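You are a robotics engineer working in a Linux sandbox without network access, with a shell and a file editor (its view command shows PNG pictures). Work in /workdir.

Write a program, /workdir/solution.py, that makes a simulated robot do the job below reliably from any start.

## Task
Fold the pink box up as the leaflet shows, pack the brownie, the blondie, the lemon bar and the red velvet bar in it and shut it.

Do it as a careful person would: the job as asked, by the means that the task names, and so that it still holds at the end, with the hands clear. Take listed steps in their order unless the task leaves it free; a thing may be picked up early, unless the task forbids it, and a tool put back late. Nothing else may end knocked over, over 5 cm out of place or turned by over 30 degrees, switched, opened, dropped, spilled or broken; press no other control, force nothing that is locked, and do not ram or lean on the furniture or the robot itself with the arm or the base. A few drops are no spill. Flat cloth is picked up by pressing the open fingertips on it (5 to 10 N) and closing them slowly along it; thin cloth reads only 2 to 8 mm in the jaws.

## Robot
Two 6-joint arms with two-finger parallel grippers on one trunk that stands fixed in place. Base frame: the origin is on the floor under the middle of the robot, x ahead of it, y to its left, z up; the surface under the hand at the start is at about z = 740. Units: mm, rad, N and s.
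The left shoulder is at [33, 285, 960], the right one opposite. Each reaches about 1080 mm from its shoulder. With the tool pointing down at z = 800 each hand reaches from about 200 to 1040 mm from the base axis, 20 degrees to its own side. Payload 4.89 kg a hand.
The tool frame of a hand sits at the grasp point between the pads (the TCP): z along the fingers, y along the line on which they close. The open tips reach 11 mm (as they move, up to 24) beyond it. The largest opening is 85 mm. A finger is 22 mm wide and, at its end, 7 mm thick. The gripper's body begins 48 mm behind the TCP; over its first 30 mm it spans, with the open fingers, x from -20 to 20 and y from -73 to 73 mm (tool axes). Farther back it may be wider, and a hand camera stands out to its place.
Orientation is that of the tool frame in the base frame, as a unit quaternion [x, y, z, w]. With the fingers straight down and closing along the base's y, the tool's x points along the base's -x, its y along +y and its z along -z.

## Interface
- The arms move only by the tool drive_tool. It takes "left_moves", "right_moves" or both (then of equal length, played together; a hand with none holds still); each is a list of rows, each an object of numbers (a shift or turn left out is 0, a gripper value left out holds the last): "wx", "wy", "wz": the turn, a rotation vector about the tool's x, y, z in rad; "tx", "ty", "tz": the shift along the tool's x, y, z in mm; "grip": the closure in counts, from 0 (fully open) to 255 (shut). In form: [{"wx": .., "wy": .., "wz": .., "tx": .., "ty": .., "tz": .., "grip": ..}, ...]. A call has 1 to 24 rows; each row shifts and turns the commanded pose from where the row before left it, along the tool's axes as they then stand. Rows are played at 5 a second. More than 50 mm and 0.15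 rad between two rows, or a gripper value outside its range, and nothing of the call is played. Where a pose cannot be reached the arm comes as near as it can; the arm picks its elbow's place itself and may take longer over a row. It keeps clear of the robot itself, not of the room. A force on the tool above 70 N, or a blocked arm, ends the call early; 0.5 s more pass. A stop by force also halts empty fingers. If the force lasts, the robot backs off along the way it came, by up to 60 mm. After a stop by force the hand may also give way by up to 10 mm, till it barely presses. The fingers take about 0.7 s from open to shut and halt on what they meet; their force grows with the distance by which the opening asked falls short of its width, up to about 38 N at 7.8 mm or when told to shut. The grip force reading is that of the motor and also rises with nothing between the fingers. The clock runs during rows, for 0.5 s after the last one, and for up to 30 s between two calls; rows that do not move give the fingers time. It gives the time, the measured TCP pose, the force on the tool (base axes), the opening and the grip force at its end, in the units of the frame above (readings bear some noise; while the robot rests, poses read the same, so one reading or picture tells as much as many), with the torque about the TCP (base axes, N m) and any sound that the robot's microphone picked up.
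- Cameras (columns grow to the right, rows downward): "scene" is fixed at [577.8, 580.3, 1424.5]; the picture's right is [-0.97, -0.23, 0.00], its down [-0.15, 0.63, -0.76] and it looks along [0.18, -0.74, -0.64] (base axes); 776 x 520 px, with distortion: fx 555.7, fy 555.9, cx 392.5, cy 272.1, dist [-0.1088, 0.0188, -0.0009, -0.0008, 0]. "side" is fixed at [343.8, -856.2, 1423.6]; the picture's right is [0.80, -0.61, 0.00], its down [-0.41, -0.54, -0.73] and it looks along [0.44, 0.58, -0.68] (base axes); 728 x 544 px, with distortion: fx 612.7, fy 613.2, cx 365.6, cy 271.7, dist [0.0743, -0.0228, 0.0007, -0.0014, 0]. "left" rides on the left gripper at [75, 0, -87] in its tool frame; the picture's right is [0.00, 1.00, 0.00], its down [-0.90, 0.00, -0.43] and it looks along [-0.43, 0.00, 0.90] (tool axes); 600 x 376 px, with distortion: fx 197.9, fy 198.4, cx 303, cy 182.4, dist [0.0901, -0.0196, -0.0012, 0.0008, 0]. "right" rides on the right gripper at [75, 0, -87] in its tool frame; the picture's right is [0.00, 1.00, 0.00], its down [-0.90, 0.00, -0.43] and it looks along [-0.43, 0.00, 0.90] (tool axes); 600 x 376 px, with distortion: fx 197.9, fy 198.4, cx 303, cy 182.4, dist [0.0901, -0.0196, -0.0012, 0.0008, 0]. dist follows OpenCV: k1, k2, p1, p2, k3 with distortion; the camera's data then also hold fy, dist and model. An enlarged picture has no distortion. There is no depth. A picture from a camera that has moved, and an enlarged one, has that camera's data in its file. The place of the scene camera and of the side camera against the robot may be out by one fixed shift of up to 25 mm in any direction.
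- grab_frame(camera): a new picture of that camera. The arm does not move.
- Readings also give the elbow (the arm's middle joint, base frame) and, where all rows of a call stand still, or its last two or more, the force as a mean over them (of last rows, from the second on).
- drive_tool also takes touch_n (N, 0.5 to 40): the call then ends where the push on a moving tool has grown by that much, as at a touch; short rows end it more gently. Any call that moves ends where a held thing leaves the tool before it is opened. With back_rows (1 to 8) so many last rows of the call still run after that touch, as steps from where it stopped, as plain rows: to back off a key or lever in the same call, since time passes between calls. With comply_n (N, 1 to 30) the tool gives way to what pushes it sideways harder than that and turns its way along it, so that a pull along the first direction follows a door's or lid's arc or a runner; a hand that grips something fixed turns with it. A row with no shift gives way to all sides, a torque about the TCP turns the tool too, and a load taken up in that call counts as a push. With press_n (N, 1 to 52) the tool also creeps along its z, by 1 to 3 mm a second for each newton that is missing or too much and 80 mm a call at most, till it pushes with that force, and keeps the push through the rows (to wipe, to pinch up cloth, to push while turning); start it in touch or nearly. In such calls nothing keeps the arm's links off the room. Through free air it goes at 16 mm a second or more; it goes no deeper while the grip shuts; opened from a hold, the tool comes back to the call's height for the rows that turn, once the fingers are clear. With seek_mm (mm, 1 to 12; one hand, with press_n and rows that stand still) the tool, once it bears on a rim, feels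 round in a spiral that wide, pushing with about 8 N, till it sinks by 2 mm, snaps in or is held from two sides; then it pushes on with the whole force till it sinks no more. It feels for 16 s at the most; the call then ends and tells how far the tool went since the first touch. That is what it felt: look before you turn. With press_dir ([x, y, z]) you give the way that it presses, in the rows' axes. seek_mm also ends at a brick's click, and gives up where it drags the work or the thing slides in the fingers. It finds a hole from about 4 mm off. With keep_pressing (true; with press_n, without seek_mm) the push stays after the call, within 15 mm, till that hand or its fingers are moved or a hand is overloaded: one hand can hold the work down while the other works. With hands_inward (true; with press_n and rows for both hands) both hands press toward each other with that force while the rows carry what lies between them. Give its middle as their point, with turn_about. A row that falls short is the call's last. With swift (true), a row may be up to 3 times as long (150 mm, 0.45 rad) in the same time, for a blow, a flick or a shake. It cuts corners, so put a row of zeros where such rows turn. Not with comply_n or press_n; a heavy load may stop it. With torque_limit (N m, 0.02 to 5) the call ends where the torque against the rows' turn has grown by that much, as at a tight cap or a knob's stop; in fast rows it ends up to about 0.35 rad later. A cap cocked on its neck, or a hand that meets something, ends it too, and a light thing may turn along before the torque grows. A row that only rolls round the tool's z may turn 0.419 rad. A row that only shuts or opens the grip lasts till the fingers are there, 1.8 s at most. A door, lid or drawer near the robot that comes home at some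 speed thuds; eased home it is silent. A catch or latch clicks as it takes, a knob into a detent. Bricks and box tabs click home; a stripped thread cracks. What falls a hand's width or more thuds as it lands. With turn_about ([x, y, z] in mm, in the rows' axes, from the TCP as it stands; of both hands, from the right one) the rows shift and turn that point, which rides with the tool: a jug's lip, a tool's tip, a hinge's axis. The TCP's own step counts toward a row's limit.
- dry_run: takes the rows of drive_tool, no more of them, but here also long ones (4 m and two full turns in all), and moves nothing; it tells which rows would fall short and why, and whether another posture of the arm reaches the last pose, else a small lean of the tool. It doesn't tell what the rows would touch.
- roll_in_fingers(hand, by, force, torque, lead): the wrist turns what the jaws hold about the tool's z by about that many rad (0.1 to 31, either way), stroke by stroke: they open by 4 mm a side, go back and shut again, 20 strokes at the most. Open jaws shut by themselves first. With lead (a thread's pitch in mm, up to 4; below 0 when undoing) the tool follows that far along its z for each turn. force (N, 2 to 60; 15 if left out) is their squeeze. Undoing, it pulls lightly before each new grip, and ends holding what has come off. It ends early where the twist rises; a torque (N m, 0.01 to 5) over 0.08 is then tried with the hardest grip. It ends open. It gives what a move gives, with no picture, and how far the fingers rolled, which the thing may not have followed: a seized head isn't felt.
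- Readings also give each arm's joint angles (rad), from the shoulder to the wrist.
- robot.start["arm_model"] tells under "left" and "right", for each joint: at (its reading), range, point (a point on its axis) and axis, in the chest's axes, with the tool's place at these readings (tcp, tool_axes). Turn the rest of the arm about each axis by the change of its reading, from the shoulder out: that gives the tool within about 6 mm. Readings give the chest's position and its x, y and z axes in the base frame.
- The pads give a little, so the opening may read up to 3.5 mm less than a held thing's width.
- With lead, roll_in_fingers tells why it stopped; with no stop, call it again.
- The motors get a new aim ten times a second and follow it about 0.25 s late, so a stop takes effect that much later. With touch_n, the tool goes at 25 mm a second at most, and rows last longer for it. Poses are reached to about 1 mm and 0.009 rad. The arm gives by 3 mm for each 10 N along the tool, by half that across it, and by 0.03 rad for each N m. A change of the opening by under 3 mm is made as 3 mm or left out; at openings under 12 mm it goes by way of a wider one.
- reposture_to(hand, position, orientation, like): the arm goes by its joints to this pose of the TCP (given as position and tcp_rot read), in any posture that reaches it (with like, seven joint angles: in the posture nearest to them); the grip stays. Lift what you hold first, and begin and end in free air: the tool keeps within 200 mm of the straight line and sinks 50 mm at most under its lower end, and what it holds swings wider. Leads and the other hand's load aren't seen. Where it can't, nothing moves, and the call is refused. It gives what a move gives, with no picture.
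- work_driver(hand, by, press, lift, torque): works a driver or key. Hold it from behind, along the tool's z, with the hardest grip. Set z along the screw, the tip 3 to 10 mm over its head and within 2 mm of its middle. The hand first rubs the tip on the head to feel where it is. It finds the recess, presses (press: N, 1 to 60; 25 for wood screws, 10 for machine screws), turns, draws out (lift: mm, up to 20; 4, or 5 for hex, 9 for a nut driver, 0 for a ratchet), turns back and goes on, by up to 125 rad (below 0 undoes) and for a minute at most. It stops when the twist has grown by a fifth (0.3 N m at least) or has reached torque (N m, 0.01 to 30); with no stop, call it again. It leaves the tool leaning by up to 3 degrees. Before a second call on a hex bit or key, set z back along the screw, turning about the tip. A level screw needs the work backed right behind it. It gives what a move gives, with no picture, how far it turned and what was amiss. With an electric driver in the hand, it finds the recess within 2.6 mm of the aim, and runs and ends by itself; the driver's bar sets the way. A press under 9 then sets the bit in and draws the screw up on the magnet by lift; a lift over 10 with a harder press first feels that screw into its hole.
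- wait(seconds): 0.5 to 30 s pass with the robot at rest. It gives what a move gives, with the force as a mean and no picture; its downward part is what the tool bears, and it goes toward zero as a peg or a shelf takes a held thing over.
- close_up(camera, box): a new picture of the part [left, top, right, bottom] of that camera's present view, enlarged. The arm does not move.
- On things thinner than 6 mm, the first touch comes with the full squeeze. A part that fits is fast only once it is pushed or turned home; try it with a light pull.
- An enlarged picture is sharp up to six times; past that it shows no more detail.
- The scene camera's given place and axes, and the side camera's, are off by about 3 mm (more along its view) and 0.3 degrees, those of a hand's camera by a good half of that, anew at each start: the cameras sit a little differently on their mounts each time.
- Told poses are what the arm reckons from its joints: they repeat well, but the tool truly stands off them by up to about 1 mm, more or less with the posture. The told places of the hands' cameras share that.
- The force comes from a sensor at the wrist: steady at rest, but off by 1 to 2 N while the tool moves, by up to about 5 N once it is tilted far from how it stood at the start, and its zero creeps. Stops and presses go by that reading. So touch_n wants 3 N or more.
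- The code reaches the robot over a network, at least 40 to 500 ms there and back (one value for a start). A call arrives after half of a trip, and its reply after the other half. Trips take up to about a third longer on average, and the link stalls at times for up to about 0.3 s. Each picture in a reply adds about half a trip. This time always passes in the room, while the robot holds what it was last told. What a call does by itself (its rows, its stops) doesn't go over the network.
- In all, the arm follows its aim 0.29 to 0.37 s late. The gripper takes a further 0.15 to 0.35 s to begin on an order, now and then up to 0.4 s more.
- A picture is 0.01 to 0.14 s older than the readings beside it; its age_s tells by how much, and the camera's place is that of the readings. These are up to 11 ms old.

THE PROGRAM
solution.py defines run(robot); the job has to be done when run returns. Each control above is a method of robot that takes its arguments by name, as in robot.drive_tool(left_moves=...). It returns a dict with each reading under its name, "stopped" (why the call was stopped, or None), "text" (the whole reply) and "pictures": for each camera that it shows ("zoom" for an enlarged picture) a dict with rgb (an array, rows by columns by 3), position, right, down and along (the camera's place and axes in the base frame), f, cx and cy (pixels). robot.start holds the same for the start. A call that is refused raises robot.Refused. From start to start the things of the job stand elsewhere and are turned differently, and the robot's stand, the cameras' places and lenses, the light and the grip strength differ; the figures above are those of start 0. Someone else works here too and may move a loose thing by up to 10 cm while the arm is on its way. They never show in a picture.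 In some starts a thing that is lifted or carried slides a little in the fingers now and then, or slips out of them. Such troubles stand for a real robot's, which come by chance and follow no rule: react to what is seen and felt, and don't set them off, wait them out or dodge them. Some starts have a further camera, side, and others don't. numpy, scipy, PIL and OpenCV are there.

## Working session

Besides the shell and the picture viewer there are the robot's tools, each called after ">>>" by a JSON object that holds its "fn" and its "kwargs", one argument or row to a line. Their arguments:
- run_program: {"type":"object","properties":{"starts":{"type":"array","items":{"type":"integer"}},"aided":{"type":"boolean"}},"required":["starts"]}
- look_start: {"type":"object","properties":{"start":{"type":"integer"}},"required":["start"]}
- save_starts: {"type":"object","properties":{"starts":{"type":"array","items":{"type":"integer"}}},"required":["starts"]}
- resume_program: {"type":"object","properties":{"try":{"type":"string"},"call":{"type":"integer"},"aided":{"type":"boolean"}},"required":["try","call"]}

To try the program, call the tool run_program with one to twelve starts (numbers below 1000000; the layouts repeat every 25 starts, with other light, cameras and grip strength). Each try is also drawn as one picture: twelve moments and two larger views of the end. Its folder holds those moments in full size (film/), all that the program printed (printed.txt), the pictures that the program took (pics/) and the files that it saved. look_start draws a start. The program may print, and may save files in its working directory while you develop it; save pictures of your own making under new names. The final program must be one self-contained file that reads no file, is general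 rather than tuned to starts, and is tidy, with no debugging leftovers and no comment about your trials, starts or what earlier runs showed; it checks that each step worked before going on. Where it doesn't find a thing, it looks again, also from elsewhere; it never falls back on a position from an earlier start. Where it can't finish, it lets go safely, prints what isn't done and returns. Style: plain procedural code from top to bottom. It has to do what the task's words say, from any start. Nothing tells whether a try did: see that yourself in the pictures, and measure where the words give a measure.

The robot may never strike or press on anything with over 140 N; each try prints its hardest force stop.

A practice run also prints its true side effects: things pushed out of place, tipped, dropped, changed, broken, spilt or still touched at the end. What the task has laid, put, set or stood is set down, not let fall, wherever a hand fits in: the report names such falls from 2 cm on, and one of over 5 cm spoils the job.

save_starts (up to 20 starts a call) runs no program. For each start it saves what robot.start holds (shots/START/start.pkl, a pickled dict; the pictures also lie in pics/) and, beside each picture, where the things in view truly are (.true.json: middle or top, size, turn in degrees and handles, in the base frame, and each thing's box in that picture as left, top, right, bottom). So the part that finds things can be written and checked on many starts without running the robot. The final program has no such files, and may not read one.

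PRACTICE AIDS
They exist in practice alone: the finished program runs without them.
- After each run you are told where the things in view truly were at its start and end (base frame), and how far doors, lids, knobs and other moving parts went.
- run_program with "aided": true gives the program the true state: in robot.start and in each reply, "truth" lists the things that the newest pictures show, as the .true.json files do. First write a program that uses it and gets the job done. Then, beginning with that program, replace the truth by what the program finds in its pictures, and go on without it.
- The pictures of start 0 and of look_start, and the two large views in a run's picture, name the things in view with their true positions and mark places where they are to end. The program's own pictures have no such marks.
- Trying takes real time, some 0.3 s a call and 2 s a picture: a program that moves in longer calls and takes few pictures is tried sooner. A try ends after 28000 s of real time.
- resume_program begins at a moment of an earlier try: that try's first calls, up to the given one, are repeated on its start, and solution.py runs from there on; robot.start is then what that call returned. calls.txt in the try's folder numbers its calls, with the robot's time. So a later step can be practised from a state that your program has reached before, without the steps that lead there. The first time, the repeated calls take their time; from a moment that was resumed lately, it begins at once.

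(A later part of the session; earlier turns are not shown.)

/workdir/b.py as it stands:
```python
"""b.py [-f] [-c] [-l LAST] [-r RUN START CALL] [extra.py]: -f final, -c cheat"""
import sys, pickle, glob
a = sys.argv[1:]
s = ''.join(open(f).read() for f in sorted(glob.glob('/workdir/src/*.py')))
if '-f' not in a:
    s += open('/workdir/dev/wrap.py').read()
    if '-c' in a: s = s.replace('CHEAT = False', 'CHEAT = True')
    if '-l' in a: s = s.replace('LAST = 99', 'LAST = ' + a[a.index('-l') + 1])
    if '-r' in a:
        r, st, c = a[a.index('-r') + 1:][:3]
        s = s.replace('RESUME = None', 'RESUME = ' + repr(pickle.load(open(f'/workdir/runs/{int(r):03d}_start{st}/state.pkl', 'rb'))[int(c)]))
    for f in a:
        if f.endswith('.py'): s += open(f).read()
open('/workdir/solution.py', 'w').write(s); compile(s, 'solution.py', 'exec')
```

View /workdir/pics/m.png

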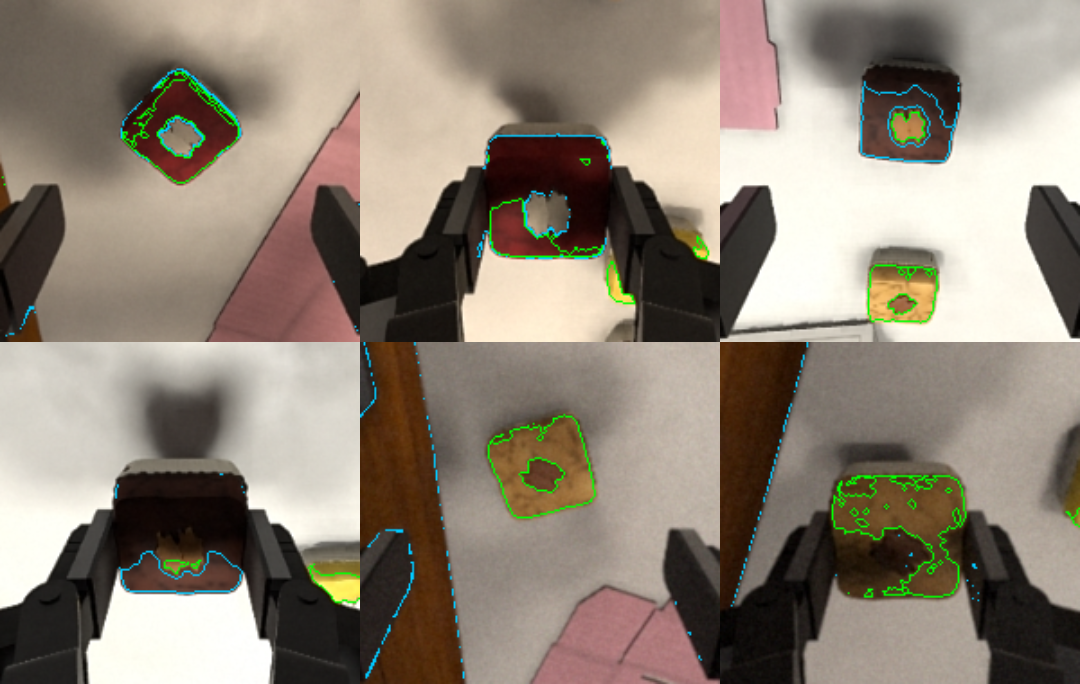

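```bash
cd /workdir; ls; wc -l src/*.py dev/*.py b.py fake.py
```

```text
b.py
b.sh
dev
fake.py
geo.py
lay.py
lay2.py
mont.py
ortho.py
pics
runs
shots
show.py
solution.py
src
start0
t1.py
   213 src/1_base.py
   283 src/2_see.py
   183 src/3_look.py
   356 src/4_fold.py
    27 dev/col.py
    23 dev/e1.py
    35 dev/e2.py
    34 dev/e3.py
    66 dev/e4.py
    65 dev/e5.py
    50 dev/f1.py
     5 dev/f2.py
     3 dev/g1.py
     4 dev/k1.py
    17 dev/k2.py
    26 dev/k3.py
    51 dev/kin.py
   151 dev/lib.py
   215 dev/ops.py
   215 dev/ops_v1.py
    13 dev/t2.py
    30 dev/t3.py
    26 dev/tv.py
    22 dev/vz.py
   103 dev/wrap.py
    14 b.py
    65 fake.py
  2295 total
```

```bash
cd /workdir; cat src/1_base.py src/2_see.py
```

```text
"""Fold the pink box, pack the four squares into it and shut it.

Lengths are in mm and angles in degrees; heights count from the table top.
Box frame: the origin is the middle of the box's floor, u points to its near side, v to its lid.
A hand pose is [x, y, z, heading, lean x, lean y] of the shut fingertips. The heading is the way
that the hand's camera stands out, the lean the way that the fingers point off straight down.
"""
import re
from types import SimpleNamespace

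import cv2
import numpy as np
from scipy.optimize import least_squares
from scipy.signal import fftconvolve
from scipy.spatial.transform import Rotation

HANDS = ('left', 'right')
TABLE = np.array([0, 0, 740.0])
TIP = 24                    # shut fingertips beyond the TCP
HALF_FINGER = 11
WRIST = 266                 # wrist centre behind the shut fingertips
REACH = 900                 # wrist centre from the arm's first axis, with the elbow still bent
CARD = 2.8

now = SimpleNamespace()     # the robot, and what is known of it and of the things


class Failed(Exception):
    """A step did not work."""


# ---------------------------------------------------------------- geometry

def sin(angle):
    return np.sin(np.radians(angle))


def cos(angle):
    return np.cos(np.radians(angle))


def spin(angle):
    return np.array([[cos(angle), -sin(angle), 0], [sin(angle), cos(angle), 0], [0, 0, 1]])


def turned(vector):
    return Rotation.from_rotvec(np.radians(vector)).as_matrix()


def nearest_angle(angle, near, period=360):
    return near + (angle - near + period / 2) % period - period / 2


def placed(points, place):
    """Points given in the frame of a thing that stands at place = [x, y, yaw]."""
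    return np.asarray(points) @ spin(place[2]).T + [place[0], place[1], 0]


def in_box_frame(point):
    return (np.asarray(point) - [*now.box[:2], 0]) @ spin(now.box[2])


def tool_axes(pose):
    return turned([pose[5], -pose[4], 0]) @ spin(pose[3]) @ np.diag([1, -1, -1])


def at(u, v, z, turn=0, lean=(0, 0), point=(0, 0, 0), place=None):
    """The pose that puts a point of the hand (tool axes, from the shut tips) at u, v, z."""
    place = now.box if place is None else place
    pose = np.array([*placed([u, v, z], place), place[2] + turn, *spin(place[2])[:2, :2] @ lean])
    pose[:3] -= tool_axes(pose) @ point
    return pose


def height(pose, z):
    return np.array([*pose[:2], z, *pose[3:]])


def tips(width):
    """Where the fingertips are at this opening, from the shut tips: they draw back as they open."""
    return np.array([0, 0, np.sqrt(57.5 ** 2 - (width / 2 - 5.7) ** 2) - 33.2 - TIP])


def outward(hand, point):
    return np.asarray(point[:2]) - now.robot.start['arm_model'][hand]['point'][0][:2]


def spare_reach(hand, pose):
    wrist = pose[:3] - WRIST * tool_axes(pose)[:, 2]
    return REACH - 0.013 * pose[4:] @ pose[4:] - 0.0009 * pose[2] ** 2 - np.hypot(*outward(hand, wrist))


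def in_reach(hand, pose):
    """The pose, leaned outward as far as the arm needs to get there."""
    pose = pose.copy()
    way = outward(hand, pose)
    while spare_reach(hand, pose) < 0 and np.hypot(*pose[4:]) < 50:
        pose[4:] += 0.5 * way / np.hypot(*way)
    return pose


# ---------------------------------------------------------------- moving

def tool_frame(pose):
    frame = np.eye(4)
    frame[:3, :3] = tool_axes(pose)
    frame[:3, 3] = pose[:3] + TABLE - TIP * frame[:3, 2]
    return frame


def measured(hand):
    axes = Rotation.from_quat(now.reading[hand + '_tcp_rot']).as_matrix()
    z = axes[:, 2]
    lean = z[:2] / max(np.hypot(*z[:2]), 1e-9) * np.degrees(np.arccos(min(-z[2], 1)))
    x = turned([-lean[1], lean[0], 0]) @ axes[:, 0]
    heading = nearest_angle(np.degrees(np.arctan2(x[1], x[0])), now.pose[hand][3])
    return np.array([*(now.reading[hand + '_position'] + TIP * z - TABLE), heading, *lean])


def felt(hand, point=(0, 0, 0)):
    """Where a point of the hand is in the box frame."""
    pose = measured(hand)
    return in_box_frame(pose[:3] + tool_axes(pose) @ point)


def opening(hand):
    return now.reading[hand + '_width']


def counts(width):
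    return round(float(np.interp(width, [0, 4.8, 18.5, 31.1, 45.1, 52.5, 65.1, 85.2],
                                 [255, 240, 200, 160, 120, 100, 60, 0])))


def row(start, end, width):
    change = np.linalg.inv(tool_frame(start)) @ tool_frame(end)
    values = [*Rotation.from_matrix(change[:3, :3]).as_rotvec(), *change[:3, 3]]
    entry = dict(zip(('wx', 'wy', 'wz', 'tx', 'ty', 'tz'), map(float, values)))
    if width is not None:
        entry['grip'] = counts(width)
    return entry


def move(paths, step=42, swing=8, jaws=None, rest=0, free=False, **options):
    """Take the hands together along {hand: pose or list of poses}, and tell whether a touch ended it.

    step and swing limit a row's shift and turn, jaws gives {hand: opening}, rest adds still rows.
    With free, the hands end in free air, where their readings show what the arms were last told.
    """
    jaws = jaws or {}
    paths = {**{hand: now.pose[hand] for hand in jaws}, **paths}
    paths = {hand: list(np.atleast_2d(path)) for hand, path in paths.items()}
    length = max(map(len, paths.values()))
    goals = np.array([path + path[-1:] * (length - len(path)) for path in paths.values()]).swapaxes(0, 1)
    plan = []
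    for index, (start, end) in enumerate(zip([np.array([now.pose[hand] for hand in paths]), *goals], goals)):
        shift, turn, lean = (np.linalg.norm((end - start)[:, part], axis=1).max()
                             for part in (slice(3), slice(3, 6), slice(4, 6)))
        n = int(np.ceil(max(shift / step, (shift + 0.42 * lean) / 46, turn / swing, 1) - 1e-6))
        plan += [(index, start + (end - start) * (k + 1) / n) for k in range(n)]
    plan += plan[-1:] * max(rest, free)
    for first in range(0, len(plan), 24):
        part = plan[first:first + 24]
        rows = {}
        for i, hand in enumerate(paths):
            poses = [now.pose[hand]] + [poses[i] for _, poses in part]
            rows[hand + '_moves'] = [row(a, b, jaws.get(hand)) for a, b in zip(poses, poses[1:])]
            now.pose[hand] = poses[-1]
        now.reading = now.robot.drive_tool(**rows, **options)
        now.clicks += now.reading['text'].count('click')
        stop = now.reading['stopped']
        for hand in HANDS if stop else paths if 'press_n' in options else ():
            now.pose[hand] = measured(hand)
        if stop and 'left the tool' in stop:
            number = re.search(r'row (\d+)', stop)
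            index = part[min(int(number[1]), len(part)) - 1 if number else -1][0]
            return move({hand: goals[index:, i] for i, hand in enumerate(paths)},
                        step, swing, jaws, rest, free, **options)
        if stop and 'touch_n' in options:
            return True
        if stop:
            raise Failed('a move was stopped: ' + stop)
    for hand in paths if free else ():
        now.pose[hand] = measured(hand)
    return False


def set_jaws(hand, width, rest=3):
    move({}, jaws={hand: width}, rest=rest)


def over_to(hand, pose, z):
    """Up to at least z, and across to above the pose."""
    start = now.pose[hand]
    return [height(start, max(z, start[2])), height(pose, max(z, pose[2]))]


def hold_down(hand, u, v, force, turn=0, lean=(0, 0), clear=80):
    """Pin the card to the table with the shut fingertips until let_go."""
    lower_edge = -np.sign(tool_axes(at(u, v, 0, turn, lean))[2, 0]) * (np.hypot(*lean) > 15)
    pose = at(u, v, 8, turn, lean, (HALF_FINGER * lower_edge, 0, 0))
    move({hand: over_to(hand, pose, clear) + [height(pose, 35)]}, jaws={hand: 0}, free=True)
    move({hand: pose}, step=20)
    down = tool_axes(pose).T @ [0, 0, -1]
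    move({hand: pose}, rest=5, press_n=force, press_dir=down.round(3).tolist(), keep_pressing=True)
    if now.reading[hand + '_ft_force'][2] < force / 2:
        raise Failed('the holding hand does not bear on the card')


def let_go(hand, z=90):
    move({hand: height(now.pose[hand], z)}, free=True)


# ---------------------------------------------------------------- the blank

def mirrored(half):
    return half + [(-u, v) for u, v in reversed(half)]


def blank_panels():
    """name: (parent, a point of the crease, the way away from the crease, flat outline)."""
    panels = {
        'floor': (None, None, None, mirrored([(81.4, -86.5), (81.4, 86.5)])),
        'front wall': ('floor', (0, -86.5), (0, -1), mirrored([(82.5, -86.5), (82.5, -141)])),
        'inner wall': ('front wall', (0, -141), (0, -1), mirrored(
            [(79.5, -141), (76.5, -194.3), (64, -194.3), (61, -197.5), (29, -197.5), (26, -194.3)])),
        'back wall': ('floor', (0, 86.5), (0, 1), mirrored([(82, 86.5), (82, 137.6)])),
        'lid': ('back wall', (0, 137.6), (0, 1), mirrored([(77.2, 137.6), (77.2, 300.7)])),
        'flap': ('lid', (0, 300.7), (0, 1), mirrored([(72.5, 300.7), (61, 344)])),
    }
    for name, s in (('near', 1), ('far', -1)):
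        side = [(81.4, -84.5), (133.3, -84.5), (133.3, 84.5), (81.4, 84.5)]
        wing = [(77.2, 144), (94, 150), (104, 160), (120.7, 190), (120.7, 277), (77.2, 294)]
        ear = [(85, 83.2), (131.5, 83.2), (131.5, 123), (121, 142.5), (85, 142.5)]
        panels[f'{name} side'] = ('floor', (81.4 * s, 0), (s, 0), [(u * s, v) for u, v in side])
        panels[f'{name} wing'] = ('lid', (77.2 * s, 0), (s, 0), [(u * s, v) for u, v in wing])
        for end, e in (('back', 1), ('front', -1)):
            panels[f'{name} {end} ear'] = (f'{name} side', (0, 83.2 * e), (0, e), [(u * s, v * e) for u, v in ear])
    return panels


PANELS = blank_panels()


def panel_frames(folds):
    """For each panel, the turn and the shift that take its flat points to the folded box."""
    frames = {'floor': (np.eye(3), np.zeros(3))}
    for name, (parent, crease, away, _) in list(PANELS.items())[1:]:
        turn = turned(np.array([away[1], -away[0], 0]) * folds.get(name, 0))
        crease = np.array([*crease, CARD / 2])
        frames[name] = (frames[parent][0] @ turn, frames[parent][1] + frames[parent][0] @ (crease - turn @ crease))
    return frames


def box_faces(folds):
    return [np.array([(u, v, CARD / 2) for u, v in PANELS[name][3]]) @ turn.T + shift
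            for name, (turn, shift) in panel_frames(folds).items()]


# ---------------------------------------------------------------- seeing

# redness, blueness and log brightness against the table, and how far each may stray
PINK = ((0.32, 0.07, -0.5), (0.16, 0.10, 0.8))
CAKES = {
    'brownie': ((0.36, -0.11, -1.35), (0.17, 0.11, 0.6)),
    'blondie': ((0.27, -0.5, -0.5), (0.12, 0.2, 0.6)),
    'lemon bar': ((0.11, -0.8, -0.15), (0.1, 0.45, 0.5)),
    'red velvet bar': ((0.88, 0.03, -1.45), (0.35, 0.16, 0.7)),
}
FINGER_ROW = 0.55           # the hand's own fingers come into its picture below this share of it


def view_of(hand, picture):
    image = cv2.GaussianBlur(picture['rgb'].astype(np.float32), (0, 0), 0.7) + 4
    palest = image.min(axis=2)
    white = np.median(image[palest >= np.percentile(palest, 93)], axis=0)
    red, green, blue = np.moveaxis(image / white, 2, 0)
    colour = np.dstack([np.log(red / green), np.log(blue / green), np.log(green)])
    bare = (colour[..., 0] < 0.13) & (np.abs(colour[..., 1]) < 0.12) & (green > 0.45)
    return dict(picture, hand=hand, colour=colour, bare=bare, blush=red - green)


def take_view(hand):
    return view_of(hand, now.robot.grab_frame(camera=hand)['pictures'][hand])


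def camera(view, mount=None):
    """The camera's place and axes, corrected for the way it sits on its mount."""
    mount = now.mount[view['hand']] if mount is None else mount
    axes = np.column_stack([view['right'], view['down'], view['along']])
    return view['position'] - TABLE + axes @ mount[:3], axes @ turned(mount[3:])


def project(view, points, mount=None):
    eye, axes = camera(view, mount)
    x, y, z = np.moveaxis((points - eye) @ axes, -1, 0)
    z = np.maximum(z, np.hypot(x, y) / 1.9 + 1e-6)
    x, y = x / z, y / z
    k1, k2, p1, p2, k3 = view['dist']
    r2 = x * x + y * y
    scale = 1 + r2 * (k1 + r2 * (k2 + r2 * k3))
    return np.stack([view['cx'] + view['f'] * (x * scale + 2 * p1 * x * y + p2 * (r2 + 2 * x * x)),
                     view['cy'] + view['fy'] * (y * scale + 2 * p2 * x * y + p1 * (r2 + 2 * y * y))], axis=-1)


def sample(layer, pixels):
    pixels = pixels.astype(np.float32)
    return cv2.remap(layer.astype(np.float32), pixels[..., 0], pixels[..., 1], cv2.INTER_LINEAR)


def coloured(view, shade):
    return (((view['colour'] - shade[0]) / shade[1]) ** 2).sum(axis=2) < 1.5


def grid_around(middle, half, cell, z=0):
    """Points of a level plane, with x along the rows and y along the columns."""
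    x, y = (middle[i] + cell * np.arange(-int(half[i] / cell), int(half[i] / cell) + 1) for i in (0, 1))
    return np.stack(np.meshgrid(x, y, [z], indexing='ij'), axis=-1)[:, :, 0]


def painted(polygons, grid):
    cell = grid[1, 0, 0] - grid[0, 0, 0]
    mask = np.zeros(grid.shape[:2], np.uint8)
    for polygon in polygons:
        corners = (polygon[:, :2] - grid[0, 0, :2])[:, ::-1] / cell
        cv2.fillPoly(mask, [np.round(corners * 16).astype(np.int32)], 1, shift=4)
    return mask


def silhouette(view, faces, place, grid):
    """What a thing hides of the grid's plane from this camera."""
    eye, _ = camera(view)
    rays = [placed(face, place) - eye for face in faces]
    return painted([eye + ray * (grid[0, 0, 2] - eye[2]) / np.minimum(ray[:, 2:], -20) for ray in rays], grid)


def match(views, evidence, faces, grid, middle, yaws):
    """The place [x, y, yaw] at which the thing's silhouettes cover most evidence, and their share of it."""
    cell = grid[1, 0, 0] - grid[0, 0, 0]
    best = (-np.inf, None, None)
    for yaw in yaws:
        masks = [silhouette(view, faces, [*middle[:2], yaw], grid).astype(np.float32) for view in views]
        score = sum(fftconvolve(layer, mask[::-1, ::-1], 'same') for layer, mask in zip(evidence, masks))
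        peak = np.argwhere(score > score.max() - 0.002 * abs(score.max()) - 1e-3)
        if score.max() > best[0]:
            shift = (peak.mean(axis=0) - np.array(score.shape) // 2) * cell
            best = (score.max(), np.array([*(middle[:2] + shift), yaw]), sum(mask.sum() for mask in masks))
    return best[1], best[0] / best[2]


def box_evidence(views, grid):
    """1 where a view shows card, -1 where it shows bare table."""
    return [sample(1.0 * coloured(view, PINK) - view['bare'], project(view, grid)) for view in views]


def outline_points():
    """Points along the panels' flat outlines, each with a neighbour just inside the card."""
    points = {}
    for name, (*_, outline) in PANELS.items():
        corners = np.array(outline, float)
        ends = np.roll(corners, -1, axis=0)
        winding = np.sign(np.sum(corners[:, 0] * ends[:, 1] - corners[:, 1] * ends[:, 0]))
        points[name] = []
        for a, b in zip(corners, ends):
            length = np.hypot(*(b - a))
            along = np.array([*(b - a), 0]) / length
            for s in np.arange(3, length - 3, 5):
                point = np.array([*a, CARD / 2]) + s * along
                points[name].append([point, point + along, point + winding * np.cross([0, 0, 1], along)])
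    return {name: np.array(found) for name, found in points.items()}


OUTLINE = outline_points()


def outline_seen(view, place, folds, mount=None):
    """The outline points, on the face of the card that is turned to the camera."""
    eye, _ = camera(view, mount)
    points = []
    for name, (turn, shift) in panel_frames(folds).items():
        part, normal = placed(OUTLINE[name] @ turn.T + shift, place), spin(place[2]) @ turn[:, 2]
        points.append(part + normal * CARD / 2 * np.tanh((eye - part[0, 0]) @ normal / 10))
    return np.concatenate(points)


def edges_found(view, place, folds, mount, search):
    """Outline points that show against the table: their numbers, pixels and normals in the picture."""
    pixels = project(view, outline_seen(view, place, folds, mount), mount)
    along = pixels[:, 1] - pixels[:, 0]
    normal = along[:, ::-1] * [1, -1] / (np.linalg.norm(along, axis=1, keepdims=True) + 1e-9)
    normal *= np.sign(((pixels[:, 0] - pixels[:, 2]) * normal).sum(axis=1, keepdims=True))
    mask = np.zeros(view['bare'].shape, np.uint8)
    for face in box_faces(folds):
        ring = np.linspace(face, np.roll(face, -1, axis=0), 6, endpoint=False, axis=1).reshape(-1, 3)
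        cv2.fillPoly(mask, [np.round(project(view, placed(ring, place), mount) * 16).astype(np.int32)], 1, shift=4)
    steps = np.arange(-search - 0.5, search + 0.6, 0.25)
    fall = -np.gradient(sample(view['blush'], pixels[:, :1] + steps[:, None] * normal[:, None]), axis=1)
    weight = np.maximum(fall - 0.5 * fall.max(axis=1, keepdims=True), 0) + 1e-9
    found = pixels[:, 0] + normal * (weight @ steps / weight.sum(axis=1))[:, None]
    good = ((sample(mask, (pixels[:, 0] + 3 * normal)[:, None]) < 0.1)
            & (sample(coloured(view, PINK), (found - 2.5 * normal)[:, None]) > 0.5)
            & (sample(view['bare'], (found + 2.5 * normal)[:, None]) > 0.5))[:, 0]
    return np.flatnonzero(good), found[good], normal[good]


def fit_box(views, loose=(), calibrate=None):
    """Fit the box's place, the loose folds and one camera's mount to the edges in the views."""
    first = np.array([*now.box, *(now.folds[name] for name in loose), *([0] * 6 if calibrate else [])], float)
    spread = np.array([50, 50, 50] + [5] * len(loose) + ([2, 2, 2, 0.2, 0.2, 0.2] if calibrate else []))

    def model(values, view):
        folds = {**now.folds, **dict(zip(loose, values[3:]))}
        return values[:3], folds, values[-6:] if view['hand'] == calibrate else None

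    def misfit(values):
        gaps = []
        for view, (index, found, normal) in zip(views, edges):
            place, folds, mount = model(values, view)
            pixels = project(view, outline_seen(view, place, folds, mount)[index, 0], mount)
            gaps.append(((pixels - found) * normal).sum(axis=1))
        return np.concatenate(gaps + [(values - first) / spread / 2])

    values = first
    for search in (6, 4, 2, 2):
        edges = [edges_found(view, *model(values, view), search) for view in views]
        fit = least_squares(misfit, values, loss='cauchy', f_scale=search / 4, max_nfev=8, x_scale='jac')
        values = fit.x
    gaps = np.abs(fit.fun[:-len(values)])
    if (gaps < 1).sum() < 40:
        return False
    now.box, now.folds, _ = model(values, views[0])
    if calibrate:
        now.mount[calibrate] = values[-6:]
    return np.mean(gaps < 1) > 0.6


def find_box(views, loose=(), span=30):
    """Find the box within span degrees of its last heading, and the angles of the loose folds."""
    grid = grid_around(now.box, (480, 640), 4)
    yaws = now.box[2] + np.arange(-span, span + 1, 3)
    place, share = match(views, box_evidence(views, grid), box_faces(now.folds), grid, now.box, yaws)
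    if share < 0.2:
        return False
    if np.hypot(*(place - now.box)[:2]) > 14 or abs(place[2] - now.box[2]) > 5:
        now.box = place
    grid = grid_around(placed([0, 70, 0], now.box), (300, 420), 2)
    evidence = box_evidence(views, grid)

    def fitness(name, angle):
        faces = box_faces({**now.folds, name: angle})
        cover = sum((silhouette(view, faces, now.box, grid) * layer).sum() for view, layer in zip(views, evidence))
        return cover - 0.3 * abs(angle - now.folds[name])

    for _ in range(2):
        for name in loose:
            now.folds[name] = max(range(0, 121, 4), key=lambda angle: fitness(name, angle))
        if not fit_box(views, loose):
            return False
    return True


def cake_faces(z):
    """The part of a cake that shows above its paper case."""
    rim = np.array([(s * a, s * b) for s in (1, -1) for a, b in ((22, -18), (22, 18), (18, 22), (-18, 22))])
    top, low = (np.column_stack([rim, np.full(len(rim), z + level)]) for level in (25, 15))
    return [top] + [np.array([top[i - 1], top[i], low[i], low[i - 1]]) for i in range(len(rim))]


def spot_cake(name, views):
    """Roughly where a cake is on the table, or None."""
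    grid = grid_around((now.edge + 260, 0), (250, 480), 2, z=22)
    seen = np.max([sample(coloured(view, CAKES[name]), project(view, grid)) for view in views], axis=0)
    score = cv2.blur(seen, (19, 19)) - 0.7 * cv2.blur(seen, (45, 45))
    peak = np.unravel_index(score.argmax(), score.shape)
    return np.array([*grid[peak][:2], 0]) if score[peak] > 0.3 else None


def measure_cake(name, view, near, z=0):
    """The place of a cake whose foot is at height z within some 3 cm of near, or None."""
    layer = 2.0 * coloured(view, CAKES[name]) - 1
    layer[view['colour'][..., 2] < -1.9] = 0
    place, share = near, 0
    for half, cell, yaws in ((75, 1.5, np.arange(-45, 45, 6)), (50, 0.5, np.arange(-6, 6.1, 1))):
        grid = grid_around(place, (half, half), cell, z + 22)
        place, share = match([view], [sample(layer, project(view, grid))], cake_faces(z), grid, place, place[2] + yaws)
    return place if share > 0.35 else None


def find_edge(views):
    """The x of the table's near edge."""
    grid = grid_around((650, -100), (250, 400), 1)
    bare = np.max([sample(view['bare'], project(view, grid)) for view in views], axis=0).mean(axis=1)
    rise = np.convolve(bare, [1] * 6 + [-1] * 6, 'same')[10:-10]
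    return grid[10 + rise.argmax(), 0, 0] - 0.5
```

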